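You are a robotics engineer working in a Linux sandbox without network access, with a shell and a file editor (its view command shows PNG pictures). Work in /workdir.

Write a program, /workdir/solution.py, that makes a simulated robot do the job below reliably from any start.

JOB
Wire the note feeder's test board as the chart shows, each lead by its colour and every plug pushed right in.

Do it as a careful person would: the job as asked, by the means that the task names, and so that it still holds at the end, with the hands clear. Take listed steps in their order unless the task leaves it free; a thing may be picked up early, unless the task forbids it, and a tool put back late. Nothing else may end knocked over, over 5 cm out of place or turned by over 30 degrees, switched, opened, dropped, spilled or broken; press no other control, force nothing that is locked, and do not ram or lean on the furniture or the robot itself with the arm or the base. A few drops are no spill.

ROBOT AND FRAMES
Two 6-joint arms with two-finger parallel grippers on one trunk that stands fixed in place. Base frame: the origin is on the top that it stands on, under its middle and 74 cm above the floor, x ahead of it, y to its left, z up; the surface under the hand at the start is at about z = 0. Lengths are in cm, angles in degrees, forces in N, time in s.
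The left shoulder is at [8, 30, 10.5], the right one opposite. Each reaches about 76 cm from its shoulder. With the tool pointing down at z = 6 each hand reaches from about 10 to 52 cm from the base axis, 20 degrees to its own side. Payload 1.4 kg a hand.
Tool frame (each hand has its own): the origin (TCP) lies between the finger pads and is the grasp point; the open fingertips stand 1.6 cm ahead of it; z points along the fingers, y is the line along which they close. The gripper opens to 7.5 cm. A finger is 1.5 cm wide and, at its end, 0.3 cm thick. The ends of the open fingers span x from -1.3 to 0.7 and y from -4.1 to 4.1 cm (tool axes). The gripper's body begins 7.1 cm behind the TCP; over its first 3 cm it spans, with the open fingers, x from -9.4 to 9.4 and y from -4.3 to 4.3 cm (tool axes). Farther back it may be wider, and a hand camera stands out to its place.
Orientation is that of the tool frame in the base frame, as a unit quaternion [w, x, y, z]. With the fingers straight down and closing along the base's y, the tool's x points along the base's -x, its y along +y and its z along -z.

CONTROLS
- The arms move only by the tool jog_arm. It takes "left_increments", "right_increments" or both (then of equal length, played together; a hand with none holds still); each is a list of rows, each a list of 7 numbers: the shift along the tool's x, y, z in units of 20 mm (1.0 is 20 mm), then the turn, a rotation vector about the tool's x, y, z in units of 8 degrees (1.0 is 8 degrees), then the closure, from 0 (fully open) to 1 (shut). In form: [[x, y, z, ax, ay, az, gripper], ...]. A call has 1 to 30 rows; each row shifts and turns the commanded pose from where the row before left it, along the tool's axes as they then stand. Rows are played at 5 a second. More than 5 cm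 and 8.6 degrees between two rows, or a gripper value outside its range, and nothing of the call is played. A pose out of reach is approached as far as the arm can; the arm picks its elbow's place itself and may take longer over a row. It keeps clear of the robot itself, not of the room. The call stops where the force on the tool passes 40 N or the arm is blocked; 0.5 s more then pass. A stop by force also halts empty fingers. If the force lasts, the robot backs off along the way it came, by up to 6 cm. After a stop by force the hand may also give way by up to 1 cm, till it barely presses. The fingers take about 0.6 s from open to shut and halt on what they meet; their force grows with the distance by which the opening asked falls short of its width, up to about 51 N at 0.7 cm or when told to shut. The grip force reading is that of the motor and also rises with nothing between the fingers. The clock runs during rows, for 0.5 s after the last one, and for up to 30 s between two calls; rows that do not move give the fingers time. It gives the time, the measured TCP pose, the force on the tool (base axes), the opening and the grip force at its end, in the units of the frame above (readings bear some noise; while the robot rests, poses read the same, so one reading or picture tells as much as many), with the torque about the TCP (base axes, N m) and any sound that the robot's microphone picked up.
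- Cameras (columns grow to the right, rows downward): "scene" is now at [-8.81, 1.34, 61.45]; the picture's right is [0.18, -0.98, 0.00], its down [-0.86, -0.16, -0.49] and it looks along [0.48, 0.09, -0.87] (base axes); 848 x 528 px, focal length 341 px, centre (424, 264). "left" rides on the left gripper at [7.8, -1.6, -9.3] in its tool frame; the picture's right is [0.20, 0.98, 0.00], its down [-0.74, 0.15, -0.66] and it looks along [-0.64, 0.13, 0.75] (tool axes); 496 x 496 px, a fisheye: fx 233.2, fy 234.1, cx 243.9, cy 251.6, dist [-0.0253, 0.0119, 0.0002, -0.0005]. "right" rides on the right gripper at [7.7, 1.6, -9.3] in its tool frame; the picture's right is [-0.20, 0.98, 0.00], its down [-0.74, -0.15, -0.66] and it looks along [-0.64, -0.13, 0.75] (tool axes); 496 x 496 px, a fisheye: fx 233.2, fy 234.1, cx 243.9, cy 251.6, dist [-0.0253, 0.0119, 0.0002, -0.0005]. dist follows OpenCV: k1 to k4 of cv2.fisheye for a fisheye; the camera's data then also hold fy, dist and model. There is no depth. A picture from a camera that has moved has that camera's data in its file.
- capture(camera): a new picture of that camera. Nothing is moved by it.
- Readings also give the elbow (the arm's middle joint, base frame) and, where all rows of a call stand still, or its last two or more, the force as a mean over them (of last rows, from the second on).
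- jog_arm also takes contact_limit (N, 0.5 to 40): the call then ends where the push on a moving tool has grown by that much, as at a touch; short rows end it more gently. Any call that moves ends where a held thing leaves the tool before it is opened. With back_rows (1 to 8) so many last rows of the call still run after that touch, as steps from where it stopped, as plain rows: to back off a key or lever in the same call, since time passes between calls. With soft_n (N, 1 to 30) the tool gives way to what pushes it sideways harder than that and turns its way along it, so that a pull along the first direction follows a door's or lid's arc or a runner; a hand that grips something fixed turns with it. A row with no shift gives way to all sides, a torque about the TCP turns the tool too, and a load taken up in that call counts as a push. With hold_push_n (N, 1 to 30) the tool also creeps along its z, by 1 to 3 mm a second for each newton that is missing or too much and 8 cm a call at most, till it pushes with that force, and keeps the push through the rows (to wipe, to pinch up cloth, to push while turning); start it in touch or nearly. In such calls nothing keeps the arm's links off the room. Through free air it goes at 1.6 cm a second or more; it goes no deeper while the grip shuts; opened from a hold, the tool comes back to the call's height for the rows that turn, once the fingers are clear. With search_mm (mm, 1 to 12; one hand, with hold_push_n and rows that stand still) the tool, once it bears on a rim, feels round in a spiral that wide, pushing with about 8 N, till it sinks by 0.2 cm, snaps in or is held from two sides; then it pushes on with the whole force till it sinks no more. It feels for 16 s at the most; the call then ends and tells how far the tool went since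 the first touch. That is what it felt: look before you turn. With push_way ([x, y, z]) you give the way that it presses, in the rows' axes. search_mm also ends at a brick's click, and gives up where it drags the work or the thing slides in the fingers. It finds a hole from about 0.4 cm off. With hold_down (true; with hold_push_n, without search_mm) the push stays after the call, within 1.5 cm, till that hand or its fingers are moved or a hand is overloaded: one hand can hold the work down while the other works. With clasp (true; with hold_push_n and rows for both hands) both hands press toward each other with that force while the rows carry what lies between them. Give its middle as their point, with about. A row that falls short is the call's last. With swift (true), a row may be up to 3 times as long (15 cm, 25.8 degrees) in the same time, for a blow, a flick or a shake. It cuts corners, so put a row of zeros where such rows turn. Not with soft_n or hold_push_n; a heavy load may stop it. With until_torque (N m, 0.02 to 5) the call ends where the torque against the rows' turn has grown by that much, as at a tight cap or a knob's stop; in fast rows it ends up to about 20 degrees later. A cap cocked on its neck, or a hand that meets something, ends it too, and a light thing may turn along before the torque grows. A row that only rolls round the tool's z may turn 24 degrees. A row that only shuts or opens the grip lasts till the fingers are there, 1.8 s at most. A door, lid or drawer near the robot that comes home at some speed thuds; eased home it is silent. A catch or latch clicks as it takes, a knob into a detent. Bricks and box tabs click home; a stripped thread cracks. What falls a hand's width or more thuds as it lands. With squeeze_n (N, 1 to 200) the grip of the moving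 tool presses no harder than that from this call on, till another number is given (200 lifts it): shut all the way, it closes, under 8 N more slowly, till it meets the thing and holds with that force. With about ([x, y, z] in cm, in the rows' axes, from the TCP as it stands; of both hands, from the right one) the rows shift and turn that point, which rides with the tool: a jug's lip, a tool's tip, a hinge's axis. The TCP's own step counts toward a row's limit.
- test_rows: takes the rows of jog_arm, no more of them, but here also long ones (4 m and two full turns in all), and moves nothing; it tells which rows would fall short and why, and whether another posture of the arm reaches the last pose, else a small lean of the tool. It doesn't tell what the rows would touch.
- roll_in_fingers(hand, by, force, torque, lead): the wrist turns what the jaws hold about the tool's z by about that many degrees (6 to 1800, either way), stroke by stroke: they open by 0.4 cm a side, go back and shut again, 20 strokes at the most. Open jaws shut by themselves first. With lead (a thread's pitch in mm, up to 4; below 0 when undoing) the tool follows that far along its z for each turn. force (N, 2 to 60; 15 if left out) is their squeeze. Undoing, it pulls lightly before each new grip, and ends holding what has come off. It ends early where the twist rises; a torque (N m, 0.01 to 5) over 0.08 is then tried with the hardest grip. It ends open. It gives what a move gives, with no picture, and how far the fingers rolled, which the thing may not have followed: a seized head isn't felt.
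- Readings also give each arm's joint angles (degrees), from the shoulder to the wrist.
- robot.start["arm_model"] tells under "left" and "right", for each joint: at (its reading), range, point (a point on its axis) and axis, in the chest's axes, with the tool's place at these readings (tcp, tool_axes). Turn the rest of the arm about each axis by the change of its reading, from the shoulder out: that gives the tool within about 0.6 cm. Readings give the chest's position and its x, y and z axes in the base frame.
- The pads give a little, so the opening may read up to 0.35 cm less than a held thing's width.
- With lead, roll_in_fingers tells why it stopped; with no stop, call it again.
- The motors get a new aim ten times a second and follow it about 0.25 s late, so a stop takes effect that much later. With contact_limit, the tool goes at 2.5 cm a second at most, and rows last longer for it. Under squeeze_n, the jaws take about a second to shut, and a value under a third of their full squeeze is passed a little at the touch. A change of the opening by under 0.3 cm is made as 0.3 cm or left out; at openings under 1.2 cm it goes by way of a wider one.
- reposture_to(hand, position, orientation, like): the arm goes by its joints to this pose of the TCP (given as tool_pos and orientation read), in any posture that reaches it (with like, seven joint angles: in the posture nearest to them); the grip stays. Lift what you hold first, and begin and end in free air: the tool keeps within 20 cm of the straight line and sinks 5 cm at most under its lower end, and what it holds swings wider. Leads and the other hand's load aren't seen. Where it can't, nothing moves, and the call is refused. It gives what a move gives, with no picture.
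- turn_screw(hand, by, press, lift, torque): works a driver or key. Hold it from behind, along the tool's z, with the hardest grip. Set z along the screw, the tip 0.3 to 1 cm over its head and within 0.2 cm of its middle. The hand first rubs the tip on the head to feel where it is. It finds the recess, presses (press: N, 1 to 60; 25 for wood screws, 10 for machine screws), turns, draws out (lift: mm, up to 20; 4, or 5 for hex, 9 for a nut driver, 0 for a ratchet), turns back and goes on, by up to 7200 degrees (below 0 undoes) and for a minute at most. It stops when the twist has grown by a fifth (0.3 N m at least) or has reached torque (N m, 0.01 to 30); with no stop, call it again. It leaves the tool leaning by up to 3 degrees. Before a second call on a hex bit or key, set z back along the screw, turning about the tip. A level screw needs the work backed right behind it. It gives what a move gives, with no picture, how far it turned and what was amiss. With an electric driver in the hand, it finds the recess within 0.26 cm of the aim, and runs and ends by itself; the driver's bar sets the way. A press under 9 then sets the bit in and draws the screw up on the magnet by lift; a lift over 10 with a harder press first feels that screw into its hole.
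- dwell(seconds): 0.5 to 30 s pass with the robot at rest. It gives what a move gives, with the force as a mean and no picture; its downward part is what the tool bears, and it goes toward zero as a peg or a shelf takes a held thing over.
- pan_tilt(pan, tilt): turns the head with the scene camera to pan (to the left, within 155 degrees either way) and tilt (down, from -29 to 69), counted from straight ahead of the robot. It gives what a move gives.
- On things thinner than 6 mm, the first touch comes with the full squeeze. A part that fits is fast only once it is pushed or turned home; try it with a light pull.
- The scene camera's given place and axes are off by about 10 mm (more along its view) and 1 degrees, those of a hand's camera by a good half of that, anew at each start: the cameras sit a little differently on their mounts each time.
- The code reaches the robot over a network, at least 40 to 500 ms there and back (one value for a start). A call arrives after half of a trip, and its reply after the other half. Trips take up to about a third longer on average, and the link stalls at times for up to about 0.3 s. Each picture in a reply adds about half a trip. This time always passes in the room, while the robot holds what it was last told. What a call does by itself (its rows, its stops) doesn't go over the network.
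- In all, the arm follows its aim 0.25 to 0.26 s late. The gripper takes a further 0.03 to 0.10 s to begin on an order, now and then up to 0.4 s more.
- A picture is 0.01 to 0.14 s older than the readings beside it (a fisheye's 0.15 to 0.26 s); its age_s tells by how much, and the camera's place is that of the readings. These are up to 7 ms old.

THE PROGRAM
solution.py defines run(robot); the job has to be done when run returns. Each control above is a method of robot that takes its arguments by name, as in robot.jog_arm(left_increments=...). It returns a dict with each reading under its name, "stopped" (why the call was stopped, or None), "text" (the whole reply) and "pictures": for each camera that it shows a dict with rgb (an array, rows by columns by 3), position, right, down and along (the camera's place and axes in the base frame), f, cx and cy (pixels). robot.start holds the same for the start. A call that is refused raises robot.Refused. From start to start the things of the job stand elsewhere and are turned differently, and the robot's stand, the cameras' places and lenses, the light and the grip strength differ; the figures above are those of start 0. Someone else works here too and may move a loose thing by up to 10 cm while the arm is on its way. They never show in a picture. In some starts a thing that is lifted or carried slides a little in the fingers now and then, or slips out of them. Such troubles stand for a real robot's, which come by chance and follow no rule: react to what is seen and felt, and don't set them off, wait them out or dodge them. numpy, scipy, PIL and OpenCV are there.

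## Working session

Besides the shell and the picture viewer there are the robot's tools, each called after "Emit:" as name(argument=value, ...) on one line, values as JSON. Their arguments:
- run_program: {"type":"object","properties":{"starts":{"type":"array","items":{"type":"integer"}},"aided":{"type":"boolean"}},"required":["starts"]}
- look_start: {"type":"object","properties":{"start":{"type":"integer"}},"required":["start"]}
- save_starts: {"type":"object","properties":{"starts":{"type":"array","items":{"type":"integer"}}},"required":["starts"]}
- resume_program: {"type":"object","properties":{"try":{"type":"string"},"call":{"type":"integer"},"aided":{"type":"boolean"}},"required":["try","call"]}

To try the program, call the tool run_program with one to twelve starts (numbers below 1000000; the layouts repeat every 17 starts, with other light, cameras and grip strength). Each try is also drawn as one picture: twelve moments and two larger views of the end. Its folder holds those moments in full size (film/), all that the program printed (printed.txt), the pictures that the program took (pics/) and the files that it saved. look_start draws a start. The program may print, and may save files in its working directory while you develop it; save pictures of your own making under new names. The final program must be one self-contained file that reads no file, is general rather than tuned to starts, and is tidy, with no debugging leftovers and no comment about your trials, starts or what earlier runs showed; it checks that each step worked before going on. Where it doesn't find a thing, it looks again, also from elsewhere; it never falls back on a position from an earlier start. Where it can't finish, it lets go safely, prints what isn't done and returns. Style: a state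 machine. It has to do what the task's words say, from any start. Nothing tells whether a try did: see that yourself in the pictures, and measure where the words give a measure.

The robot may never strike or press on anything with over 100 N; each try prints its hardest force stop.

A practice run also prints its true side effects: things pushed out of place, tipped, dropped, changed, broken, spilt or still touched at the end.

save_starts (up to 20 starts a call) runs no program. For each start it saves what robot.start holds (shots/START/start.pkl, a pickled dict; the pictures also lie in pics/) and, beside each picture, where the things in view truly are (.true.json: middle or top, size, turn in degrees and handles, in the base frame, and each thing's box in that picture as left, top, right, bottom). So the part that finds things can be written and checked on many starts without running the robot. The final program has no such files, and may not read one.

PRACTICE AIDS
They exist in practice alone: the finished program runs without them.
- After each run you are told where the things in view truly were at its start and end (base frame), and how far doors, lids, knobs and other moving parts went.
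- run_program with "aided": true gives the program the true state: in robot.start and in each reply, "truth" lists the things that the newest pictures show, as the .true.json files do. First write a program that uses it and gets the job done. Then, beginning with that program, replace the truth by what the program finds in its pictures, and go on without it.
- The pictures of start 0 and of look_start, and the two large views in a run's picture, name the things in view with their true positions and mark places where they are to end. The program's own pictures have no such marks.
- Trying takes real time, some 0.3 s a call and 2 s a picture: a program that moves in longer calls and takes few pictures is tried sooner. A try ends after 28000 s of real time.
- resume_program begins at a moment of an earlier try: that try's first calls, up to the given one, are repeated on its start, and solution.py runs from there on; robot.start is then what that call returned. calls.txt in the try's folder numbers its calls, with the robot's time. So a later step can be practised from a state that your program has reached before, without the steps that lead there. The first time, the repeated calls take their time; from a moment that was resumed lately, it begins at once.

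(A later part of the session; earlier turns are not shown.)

```bash
cd /workdir; cat src/b_arm.py
```

```text
# -------------------------------------------------------------------------------------- arms

JOINTS = [0, 1, 3, 4, 5, 6]                       # the readings list one joint that never moves
JOINT_STIFFNESS = np.array([80.0, 80, 80, 10, 10, 10])          # N m per radian
JOINT_FRICTION = np.radians([0.3, 0.5, 0.5, 0.6, 0.5, 0.5])     # how far a motor trails its command
JOINT_PLAY = np.radians([0.15, 0.04, 0.04, 0.05, 0.07, 0.06])   # how far a link trails its motor
JOINT_TOLERANCE = np.radians([0.06, 0.06, 0.08, 0.12, 0.12, 0.4])
JOINT_SAG = np.array([0, 0.6, 0.2, 0.6, 0.7, 0.2])              # degrees with the hand's weight ...
SAG_LEVER = np.array([1, 40, 40, 15, 10, 4])                    # ... this far from the joint
HAND_MASS_CENTRE = np.array([-4.0, 0, -12])
WALL = -40.0                                      # y that nothing may pass: a wall stands beside the right arm
FULL_OPENING = 7.5
FINGER_APEX = np.array([0.57, 0.0, 1.55])         # the corner of a tip that its camera sees foremost ...
APEX_INSET = 0.17                                 # ... lies this far behind the pad


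@functools.lru_cache
def hand_points(opening):
    """Points of the tool frame that outline fingers, gripper body, wrist and camera."""
    y = opening / 2
    flare = min(y + 2.5, 4.3)
    lines = [[(0.6, y + 0.3, 1.6), (1, y + 0.9, -1.8), (1.3, y + 2.8, -5.5), (0.5, 4.3, -7.1), (0, 4, -19)],
             [(-0.6, y + 0.3, 1.6), (-4, y + 1.5, -2.8), (-8.3, flare, -4.5), (-9.4, 4.3, -7.1), (-8, 4, -19)],
             [(0, y, 1.6), (-4, y, -2.8), (-8.3, min(y, 1), -4.5), (-9.4, 1, -7.1)],
             [(-4, y + 1.5, -2.8), (-4.5, 4.6, -6), (-4.5, 4.6, -19)],
             [(0.5, 1, -9), (6.4, 1, -8), (9.2, 1, -8), (9.2, 1, -10.8)],
             [(6.4, 2.8, -8), (9.2, 2.8, -8), (9.2, 2.8, -10.8)]]
    side = np.vstack([np.linspace(a, b, 2 + int(math.dist(a, b) / 1.5))
                      for line in lines for a, b in zip(line, line[1:])])
    return np.vstack([side, side * (1, -1, 1)])


def box(xs, ys, zs):
    return np.array(list(itertools.product(xs, ys, zs)), float)


def gripper_solids(opening):
    """The two fingers and the gripper's body as convex solids in the tool frame."""
    tip, waist = box((-0.55, 0.6), (0, 0.3), [1.55]), box((-3, 0.9), (0, 1.0), [-1.8])
    root = box((-6, 1.2), (0, 2.8), [-5.6])
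    return [(np.vstack(part) + (0, opening / 2, 0)) * (1, side, 1) for part in ((tip, waist), (waist, root))
            for side in (1, -1)] + [box((-9.4, 1.0), (-4.6, 4.6), (-5.6, -20))]


class Chain:
    """One arm's kinematics as its motors report them."""

    def __init__(self, model, chest, chest_axes):
        axes = np.array(chest_axes).T
        self.home = np.radians(model["at"])[JOINTS]
        self.range = np.radians(model["range"])[JOINTS]
        self.points = np.array(model["point"])[JOINTS] @ axes.T + chest
        self.axes = unit(np.array(model["axis"])[JOINTS] @ axes.T)
        self.cross = np.cross(np.eye(3), self.axes[:, None])
        self.tcp = axes @ model["tcp"] + chest
        self.tool = Rotation.from_matrix(axes @ np.array(model["tool_axes"]).T).as_matrix()

    def links(self, q):
        """Tool position and axes, joint places and axes, for one joint vector or a stack of them."""
        angles = (q - self.home)[..., None, None]
        turns = np.eye(3) + np.sin(angles) * self.cross + (1 - np.cos(angles)) * (self.cross @ self.cross)
        R, t, points, axes = np.broadcast_to(np.eye(3), (*q.shape[:-1], 3, 3)), np.zeros(3), [], []
        for i, (point, axis) in enumerate(zip(self.points, self.axes)):
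            points.append(R @ point + t)
            axes.append(R @ axis)
            R = R @ turns[..., i, :, :]
            t = points[-1] - R @ point
        return R @ self.tcp + t, R @ self.tool, np.stack(points, -2), np.stack(axes, -2)

    def forward(self, q):
        return self.links(q)[:2]

    def levers(self, q, point, force):
        """Torque on each joint of a force at this point of the tool frame."""
        p, R, points, axes = self.links(q)
        return (axes * np.cross((p + R @ point)[..., None, :] - points, force)).sum(-1)

    def inverse(self, p, R, q):
        """The joint angles near q that give this pose, or None."""
        weight = np.array([1, 1, 1, 15, 15, 15.0])
        for _ in range(30):
            here, tool, points, axes = self.links(q)
            error = weight * np.r_[p - here, cv2.Rodrigues(R @ tool.T)[0].ravel()]
            if np.linalg.norm(error) < 0.005:
                return q
            J = weight[:, None] * np.vstack([np.cross(axes, here - points).T, axes.T])
            step = J.T @ np.linalg.solve(J @ J.T + 0.3 * np.eye(6), error)
            q = q + step * min(1.0, 0.5 / np.abs(step).max())
        return None

    def margin(self, q):
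        """Degrees to the nearest joint limit; a nearly straight elbow, or one near the wall, counts like a limit."""
        to_limit = np.degrees(np.minimum(q - self.range[:, 0], self.range[:, 1] - q).min(-1))
        to_straight = (np.maximum(np.degrees(q[..., 2]) - 18, 0) / 10) ** 2
        to_wall = 4 * (self.links(q)[2][..., 2, 1] - 4 - WALL)
        return np.min([to_limit, to_straight, to_wall], 0)


class Arm:
    """One arm: its readings, its calibration and the commands sent to it."""

    # Calibration vector: camera shift and turn, joint offsets, shift and turn of the base, sag.
    SPREAD = np.array([0.7] * 3 + [1.0] * 3 + [1.5] * 6 + [0.7, 0.7, 0.3] + [0.3] * 3 + [0.3] * 5)

    def __init__(self, robot, name):
        start = robot.start
        self.robot, self.name = robot, name
        self.chain = Chain(start["arm_model"][name], start["chest position"], start["chest axes"])
        self.base = at_height(self.chain.points[0], 0.0)
        self.errors = np.zeros(len(self.SPREAD))
        self.q = self.chain.home
        self.sounds = set()                       # what has been heard during this arm's moves
        self.read(start)
        self.aim = self.reading                   # the joint vector of the commanded pose ...
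        self.aim_known = True                     # ... which the robot alters when a pose is out of reach
        self.opening = FULL_OPENING
        self.load = None                          # the plug that the hand holds, in the tool frame
        p, R = self.chain.forward(self.reading)
        camera = View(start["pictures"][name])
        self.mount = R.T @ (camera.p - p), R.T @ camera.R
        self.cast = np.zeros(3)
        self.cast = View(start["pictures"][name], self).colour_cast()

    def read(self, reply):
        w, x, y, z = reply[self.name + "_orientation"]
        coarse = np.radians(reply[self.name + "_joint angles"])[JOINTS]
        fine = self.chain.inverse(np.array(reply[self.name + "_tool_pos"]),
                                  Rotation.from_quat([x, y, z, w]).as_matrix(), coarse)
        self.track(coarse if fine is None else fine)
        self.width = reply[self.name + "_width"]
        self.force = np.array(reply[self.name + "_force"])
        self.sounds.update(sound for sound in ("snap", "pop") if sound in reply.get("heard", ""))

    def track(self, reading):
        """The links follow their motors once the play is taken up."""
        self.reading, self.q = reading, np.clip(self.q, reading - JOINT_PLAY, reading + JOINT_PLAY)

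    def bends(self, q):
        """How far the joints truly stand from q: their offsets and their sag under the hand's weight."""
        sag = (JOINT_SAG + np.r_[0, self.errors[18:]]) / SAG_LEVER
        return np.radians(self.errors[6:12] + sag * self.chain.levers(q, HAND_MASS_CENTRE, -UP))

    def base_pose(self):
        R = turn(np.radians(self.errors[15:18]))
        return self.base + self.errors[12:15] - R @ self.base, R

    def pose(self, q=None):
        """Where the tool truly is at these joint readings (by default the present ones)."""
        q = self.q if q is None else q
        p, R = self.chain.forward(q + self.bends(q))
        shift, tilt = self.base_pose()
        return p @ tilt.T + shift, tilt @ R

    def camera_pose(self, q):
        p, R = self.pose(q)
        return p + R @ (self.mount[0] + self.errors[:3]), R @ turn(np.radians(self.errors[3:6])) @ self.mount[1]

    def place(self, point):
        """A point of the tool frame in the world."""
        p, R = self.pose()
        return p + R @ point

    def outline(self, q=None, opening=None):
        """The hand's outline points in the world, for one joint vector or a stack of them."""
        p, R = self.pose(q)
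        points = hand_points(self.opening if opening is None else opening)
        if self.load:
            points = np.vstack([points, self.load.tip])
        return p[..., None, :] + points @ np.swapaxes(R, -1, -2)

    def solve(self, p, R, near=None, margin=2.0):
        """Joint readings at which the tool truly has this pose, or None."""
        shift, tilt = self.base_pose()
        p, R = tilt.T @ (p - shift), tilt.T @ R
        if near is None:
            near = self.chain.home.copy()
            bearing = math.radians(yaw_of(p - 17 * R[:, 2] - self.base))
            near[0] = bearing * self.chain.axes[0, 2]
            twist = self.chain.forward(near)[1].T @ R
            near[5] -= math.atan2(twist[1, 0] - twist[0, 1], twist[0, 0] + twist[1, 1])
        q = self.chain.inverse(p, R, near)
        if q is None:
            return None
        q = (q - self.bends(q - self.bends(q)) + math.pi) % (2 * math.pi) - math.pi
        return q if self.chain.margin(q) >= margin else None

    def posture(self, p, R, near=None):
        """Joint readings for a pose that has to be reached."""
        q = self.solve(p, R, near, margin=0.5)
        if q is None:
            raise Setback(f"the {self.name} arm cannot reach {np.round(p, 1)}")
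        return q

    def aloft(self, p, R):
        """Joint readings for this high pose, with the tool swung outward no more than it must be."""
        outward = unit(at_height(p, 0) - self.base)
        for lean in np.radians(range(0, 120, 10)):
            q = self.solve(p + 5 * math.sin(lean) * outward, turn(lean * np.cross(outward, UP)) @ R, margin=3)
            if q is not None:
                return q
        raise Setback(f"the {self.name} arm cannot rise to {np.round(p, 1)}")

    def need(self, p, R):
        """Joint readings for a pose close to the present one."""
        return self.posture(p, R, self.q)

    def give(self, q, force):
        """How far beyond q the joints must be commanded for the held pin to exert this force."""
        return self.chain.levers(q, self.load.tip, force) / 100 / JOINT_STIFFNESS

    def rows(self, path, speed):
        """jog_arm rows that take the commanded pose through these joint vectors."""
        rows, last = [], self.aim
        for goal in path:
            count = 1
            while True:
                poses = [self.chain.forward(last + (goal - last) * i / count) for i in range(count + 1)]
                steps = np.array([[*(Ra.T @ (b - a) / 2), *(np.degrees(rotvec(Ra.T @ Rb)) / 8)]
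                                  for (a, Ra), (b, Rb) in zip(poses, poses[1:])])
                load = max(np.linalg.norm(steps[:, :3], axis=1).max() * 10 / speed,
                           np.linalg.norm(steps[:, 3:], axis=1).max())
                if load <= 1:
                    break
                count = int(count * load) + 1
            rows += steps.tolist()
            last = goal
        return rows

    def send(self, rows, **options):
        """Play the rows; False if the arm was stopped or fell short."""
        closure = 1 - self.opening / FULL_OPENING
        for i in range(0, len(rows), 30):
            part = [[*map(float, row), float(closure)] for row in rows[i:i + 30]]
            reply = self.robot.jog_arm(**{self.name + "_increments": part}, **options)
            self.read(reply)
            if reply["stopped"] or any("out of reach" in key for key in reply):
                self.aim_known = bool(reply["stopped"])
                if reply["stopped"] or np.linalg.norm(self.force) < 10:
                    self.aim = self.reading
                return False
        return True

    def follow(self, path, speed=14.0, rest=1, **options):
        """Command these joint vectors in turn, at so many cm a second; False if stopped."""
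        rows = self.rows(path, speed) + [[0.0] * 6] * rest
        self.aim = path[-1]
        return self.send(rows, **options)

    def lead(self, q, start):
        """The command that brings the joints from start to q against their friction."""
        return q + (JOINT_FRICTION + JOINT_PLAY) * np.clip((q - start) / math.radians(0.25), -1, 1)

    def reset_aim(self):
        """Make the present pose the commanded one: this ends a push, and the drift of many moves."""
        p, R = self.chain.forward(self.reading)
        x, y, z, w = Rotation.from_matrix(R).as_quat().tolist()
        like = np.insert(np.degrees(self.reading), 2, 0).tolist()
        try:
            self.read(self.robot.reposture_to(hand=self.name, position=p.tolist(), orientation=[w, x, y, z], like=like))
            self.aim, self.aim_known = self.reading, True
        except self.robot.Refused:
            note("!! reposture refused")  #D
            self.follow([self.reading], speed=3.0, rest=2)

    def is_near(self, q):
        if math.dist(self.pose()[0], self.pose(q)[0]) > 1.0: note("!! miss", self.name, self.pose()[0] - self.pose(q)[0], np.degrees(self.q - q), self.robot.n)  #D
        return math.dist(self.pose()[0], self.pose(q)[0]) < 1.6

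    def go(self, q, via=(), **options):
        """Move through free air to q.  If the hand ends up elsewhere, the command has drifted or a cord holds it."""
        if not self.aim_known:
            self.reset_aim()
        origin, start = self.q, via[-1] if len(via) else self.q
        free = self.follow([*via, self.lead(q, start)], **options)
        if free and not self.is_near(q):
            self.reset_aim()
            free = self.follow([self.lead(q, self.q)], speed=6.0) and self.is_near(q)
        if free:
            self.aim = self.aim + 0.12 * np.clip(self.q - q, -0.015, 0.015) * (np.abs(q - start) > 0.05)
        elif np.abs(self.q - q).max() > min(0.04, 0.15 * np.abs(origin - q).max()):
            back = origin - self.q
            self.follow([self.q + back * 0.15 / max(0.15, np.abs(back).max())], speed=6.0)
            raise Setback(f"the {self.name} arm was stopped on its way")

    def slide(self, p, R, speed=6.0, rest=2):
        """Move straight to this pose."""
        here = self.pose()[0]
        goal, via = self.need(p, R), []
        if math.dist(here, p) > 3:
            via = [self.need((here + p) / 2, self.pose((self.q + goal) / 2)[1])]
        self.go(goal, via, speed=speed, rest=rest)

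    def settle(self, p, R, within=0.1):
        """Move straight to this pose and work off what friction leaves of the way."""
        self.slide(p, R)
        goal = self.need(p, R)
        for _ in range(3):
            if math.dist(self.pose()[0], p) < within:
                break
            short = goal - self.q
            onward = np.abs(self.aim - self.reading) > 0.4 * JOINT_FRICTION
            onward &= np.sign(self.aim - self.reading) == np.sign(short)
            aim = np.where(onward, self.aim + short, goal + (0.85 * JOINT_FRICTION + JOINT_PLAY) * np.sign(short))
            self.follow([np.where(np.abs(short) > JOINT_TOLERANCE, aim, self.aim)], rest=2)
            note("      settle", np.degrees(short), np.degrees(goal - self.q), self.pose()[0] - p)  #D

    def withdraw(self, distance):
        """Move the hand straight back, as far toward this distance as the arm can."""
        p, R = self.pose()
        for share in (1.0, 0.7, 0.4):
            goal = self.solve(p - share * distance * R[:, 2], R, self.q, margin=0.5)
            if goal is not None:
                self.follow([self.lead(goal, self.q)], speed=8.0, rest=0)
                return

    def rise(self, height):
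        """Go straight up to this height, if the hand is lower, in stages so that a caught cord is felt early."""
        p, R = self.pose()
        for z in np.arange(height, p[2] + 1, -4.0)[::-1]:
            self.go(self.aloft(at_height(p, z), R), speed=10.0, rest=0)

    def wait(self):
        """Come to rest and take new readings."""
        self.send([[0.0] * 6])

    def grip(self, opening):
        self.opening = opening
        self.wait()

    def let_go(self, opening=2.4, distance=4.0):
        self.grip(opening)
        self.load = None
        self.withdraw(distance)

    @property
    def holds(self):
        return self.load is not None and self.width > 0.1

    def look(self):
        return View(self.robot.capture(camera=self.name)["pictures"][self.name], self)

    def solids(self):
        p, R = self.pose()
        return [p + solid @ R.T for solid in gripper_solids(self.width)]
```

```bash
cd /workdir; python3 dev/pc.py 064_start709 440-720 -l; ls runs/064_start709; sed -n 470,560p runs/064_start709/calls.txt | cut -c1-200
```

```text
443@729l 445@731l 451@737l 455@745l 459@752r 461@754r 470@768l 472@771l 475@774l 483@785l 487@796l 489@800l 491@805l 507@826l 509@829l 511@833l 513@838l 520@853l 527@864l 529@868l 533@876l 559@906l 561@911l 565@917l 568@920l 577@929l 588@954l 590@957l 592@961l 594@966l 596@970l 598@974l 600@980l 602@984l 604@990l 606@994l 610@1004l 621@1019l 625@1027l 632@1038l 636@1044l 641@1049l 652@1065l 654@1069l 658@1078l 669@1094l 673@1103l 684@1119l 686@1123l 699@1144l 701@1148l 703@1151l 705@1155l 707@1159l 709@1162l 711@1166l
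calls.txt
film
film.png
pics
printed.txt
solution.py
470 768.1 s capture
471 771.1 s jog_arm
472 771.2 s capture
473 772.9 s jog_arm
474 774.1 s jog_arm
475 774.1 s capture
476 775.7 s jog_arm
477 777.0 s jog_arm
478 777.9 s jog_arm
479 778.9 s jog_arm
480 780.0 s jog_arm
481 784.6 s jog_arm
482 785.4 s jog_arm
483 785.4 s capture
484 792.1 s jog_arm
485 794.9 s jog_arm
486 795.6 s jog_arm
487 795.7 s capture
488 800.4 s jog_arm
489 800.4 s capture
490 805.0 s jog_arm
491 805.0 s capture
492 806.4 s jog_arm
493 807.8 s jog_arm
494 809.1 s jog_arm
495 810.6 s jog_arm
496 812.0 s jog_arm
497 813.3 s jog_arm
498 814.3 s jog_arm
499 815.1 s reposture_to
500 816.3 s jog_arm
501 817.5 s jog_arm
502 818.2 s jog_arm
503 819.2 s jog_arm
504 820.4 s jog_arm
505 821.5 s jog_arm
506 825.9 s jog_arm
507 825.9 s capture
508 829.0 s jog_arm
509 829.0 s capture
510 832.8 s jog_arm
511 832.8 s capture
512 837.5 s jog_arm
513 837.5 s capture
514 839.9 s jog_arm
515 840.7 s jog_arm
516 841.5 s jog_arm
517 842.7 s jog_arm
518 847.6 s jog_arm
519 852.6 s jog_arm
520 852.7 s capture
521 855.2 s jog_arm
522 856.0 s jog_arm
523 856.7 s jog_arm
524 857.9 s jog_arm
525 860.6 s jog_arm
526 863.9 s jog_arm
527 864.0 s capture
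528 868.0 s jog_arm
529 868.1 s capture
530 870.5 s reposture_to
531 871.2 s reposture_to
532 875.9 s jog_arm
533 876.0 s capture
534 877.0 s jog_arm
535 877.8 s jog_arm
536 879.0 s jog_arm
537 880.2 s jog_arm
538 882.2 s jog_arm
539 883.0 s reposture_to
540 885.0 s jog_arm
541 886.8 s jog_arm
542 887.5 s jog_arm
543 888.3 s jog_arm
544 889.0 s jog_arm
545 890.2 s jog_arm
546 891.1 s jog_arm
547 892.0 s reposture_to
548 893.7 s jog_arm
549 895.5 s jog_arm
550 896.2 s jog_arm
551 897.0 s jog_arm
552 897.8 s jog_arm
553 898.7 s jog_arm
554 899.5 s reposture_to
555 900.7 s jog_arm
556 904.3 s jog_arm
557 905.1 s reposture_to
558 906.4 s jog_arm
559 906.5 s capture
560 911.0 s jog_arm
```

```bash
cd /workdir; python3 dev/pc.py 064_start709 483-568 -c 4 -s 0.85
```

```text
483@785l 487@796l 489@800l 491@805l 507@826l 509@829l 511@833l 513@838l 520@853l 527@864l 529@868l 533@876l 559@906l 561@911l 565@917l 568@920l
```

View /tmp/m.png

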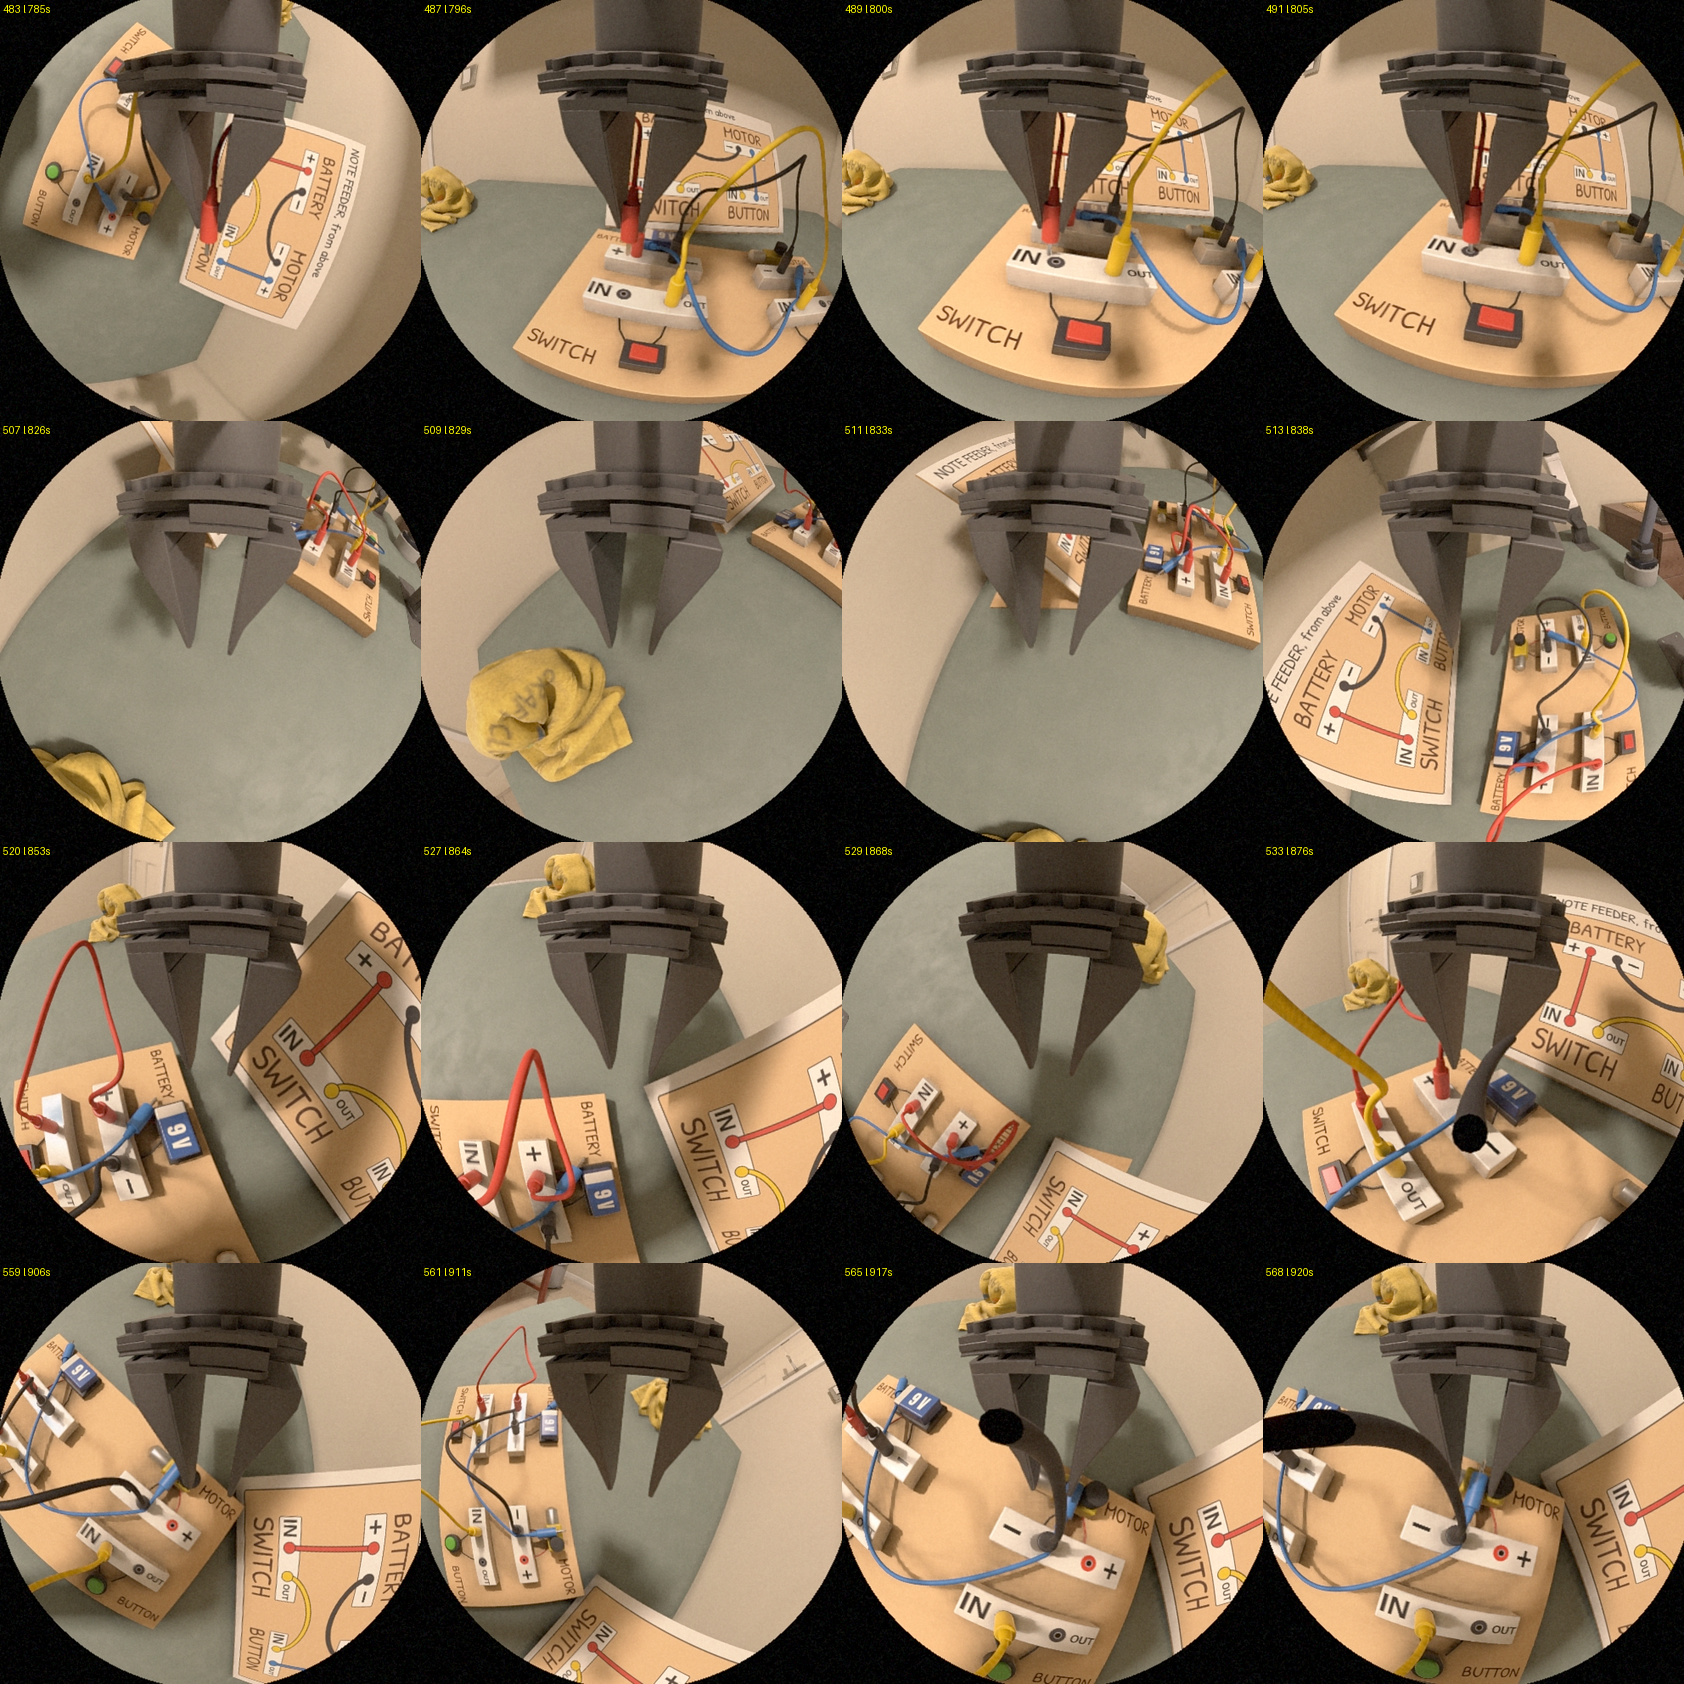

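```bash
cd /workdir; python3 dev/pc.py 064_start709 0-483 -l; ls runs/064_start709/film
```

```text
4@6s 6@10l 8@13l 10@16l 12@19l 14@21l 16@23l 18@26l 20@30l 22@34l 24@36l 26@39l 28@41l 30@44l 32@46l 35@64r 37@66r 39@69r 41@71r 43@75r 45@78r 47@81r 49@83r 51@86r 53@89r 56@96r 58@100r 61@118l 64@131l 67@142l 72@155l 75@158l 83@166l 87@174l 90@180r 92@182r 100@190l 102@193l 104@195l 111@204l 120@232l 122@236l 124@240l 126@245l 143@267l 145@271l 149@279l 152@282l 159@289l 163@297l 166@304r 168@305r 177@320l 179@323l 181@325l 190@336l 193@342l 195@346l 197@351l 214@372l 218@378l 221@381l 230@390l 233@396l 237@402r 240@405r 248@418l 250@421l 252@422l 259@431l 268@458l 270@463l 272@467l 289@491l 291@495l 295@503l 297@504l 303@510l 307@519l 310@525r 313@528r 323@544l 325@547l 327@548l 334@558l 337@563l 339@568l 341@572l 356@591l 358@595l 362@601l 366@605l 374@613l 377@620l 381@627r 384@630r 393@644l 395@646l 397@648l 407@660l 416@686l 418@691l 420@696l 437@717l 439@721l 443@729l 445@731l 451@737l 455@745l 459@752r 461@754r 470@768l 472@771l 475@774l 483@785l
00_0s.png
01_44s.png
02_140s.png
03_231s.png
04_359s.png
05_553s.png
06_838s.png
07_1034s.png
08_1279s.png
09_1579s.png
10_2052s.png
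11_2525s.png
```

View /workdir/runs/064_start709/film.png

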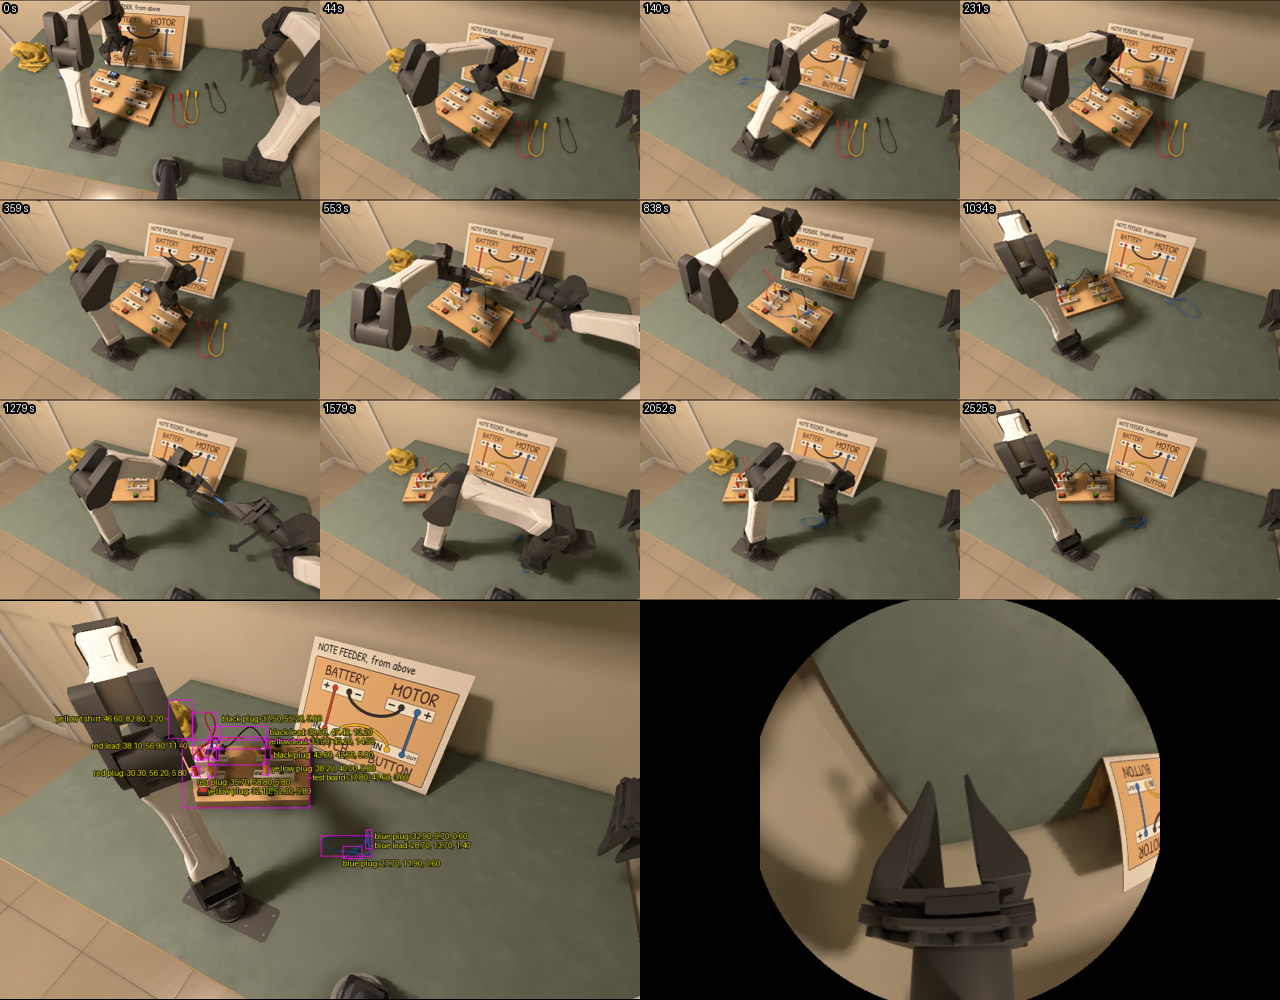

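```bash
cd /workdir; python3 dev/pc.py 064_start709 61,64,67,72,111,120,143,145,190,193,214,259,268,289,291,334,337,356,358,407,416,437,439,451 -c 6 -s 0.6
```

```text
61@118l 64@131l 67@142l 72@155l 111@204l 120@232l 143@267l 145@271l 190@336l 193@342l 214@372l 259@431l 268@458l 289@491l 291@495l 334@558l 337@563l 356@591l 358@595l 407@660l 416@686l 437@717l 439@721l 451@737l
```

View /tmp/m.png

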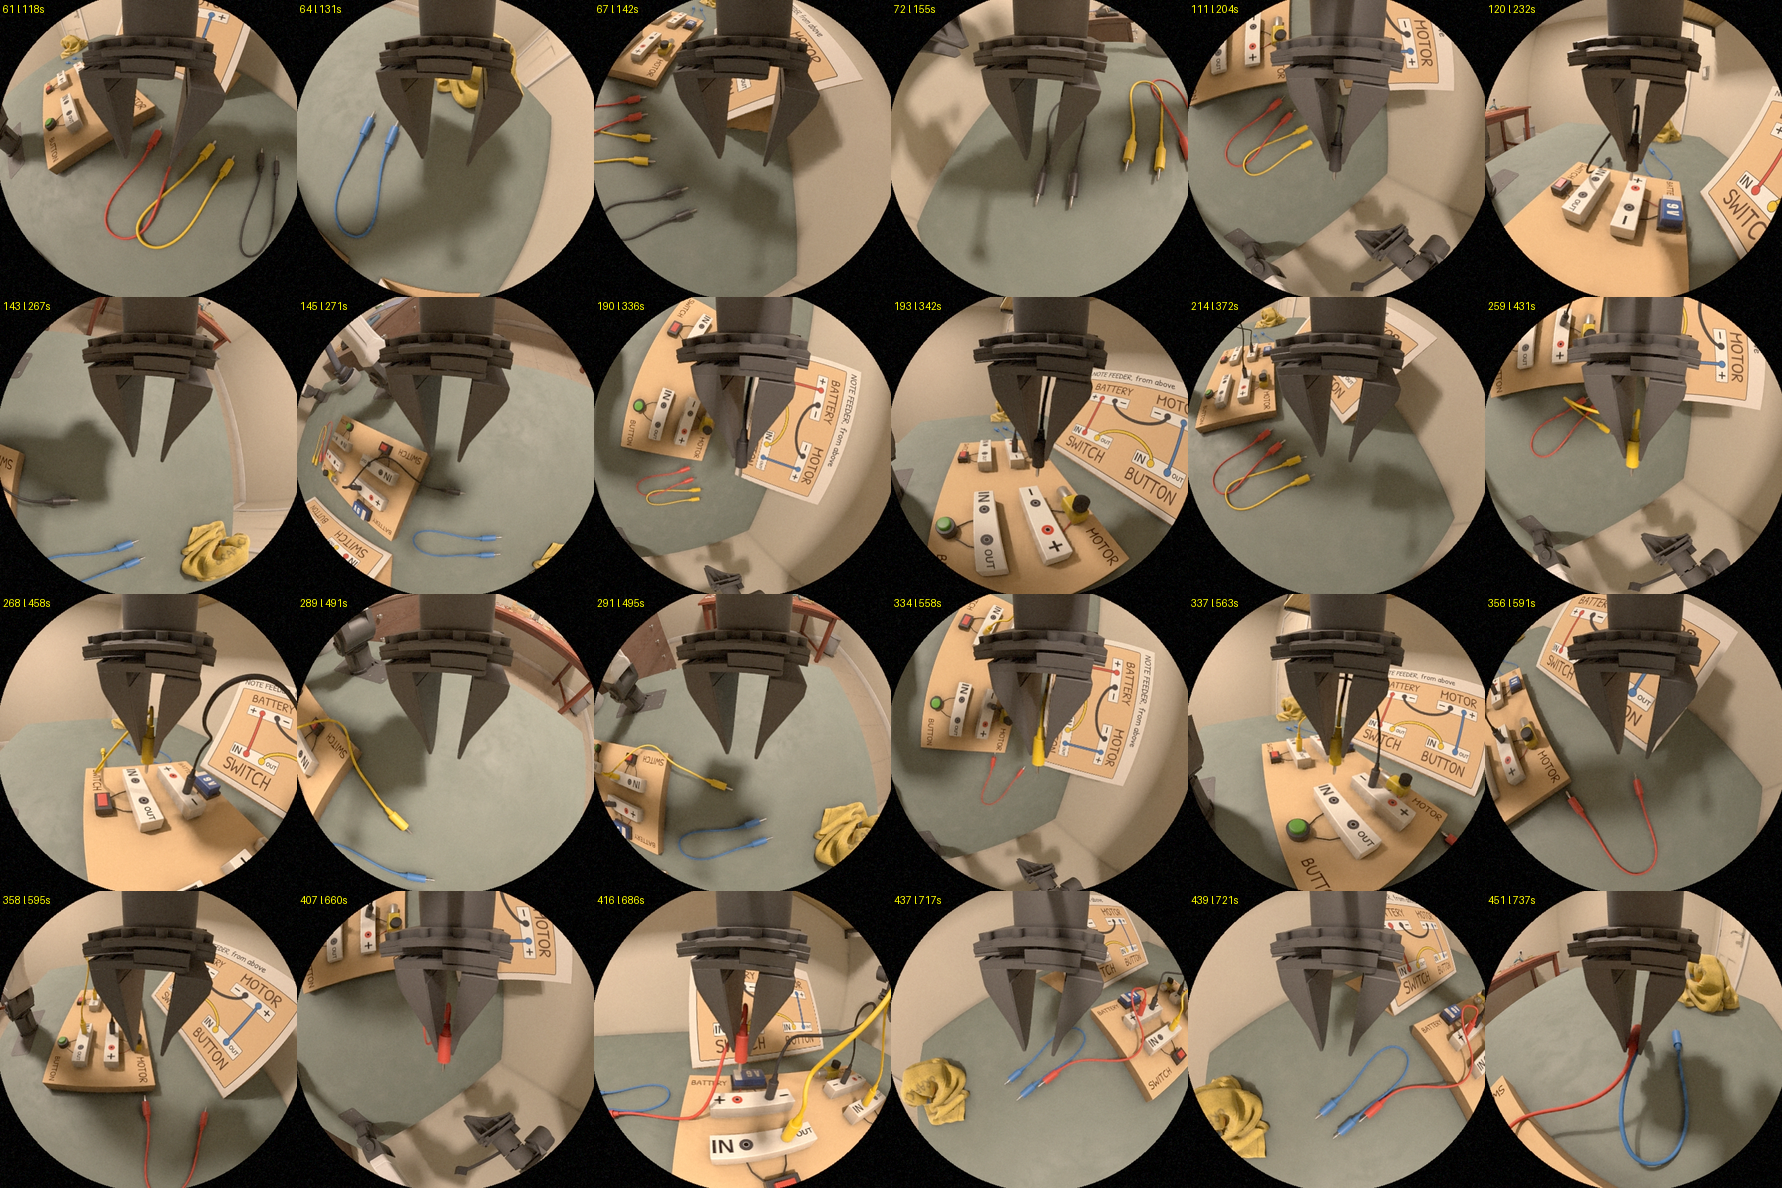

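```bash
cd /workdir; python3 dev/pc.py 064_start709 439-475 -c 3 -s 1.1
```

```text
439@721l 443@729l 445@731l 451@737l 455@745l 459@752r 461@754r 470@768l 472@771l 475@774l
```

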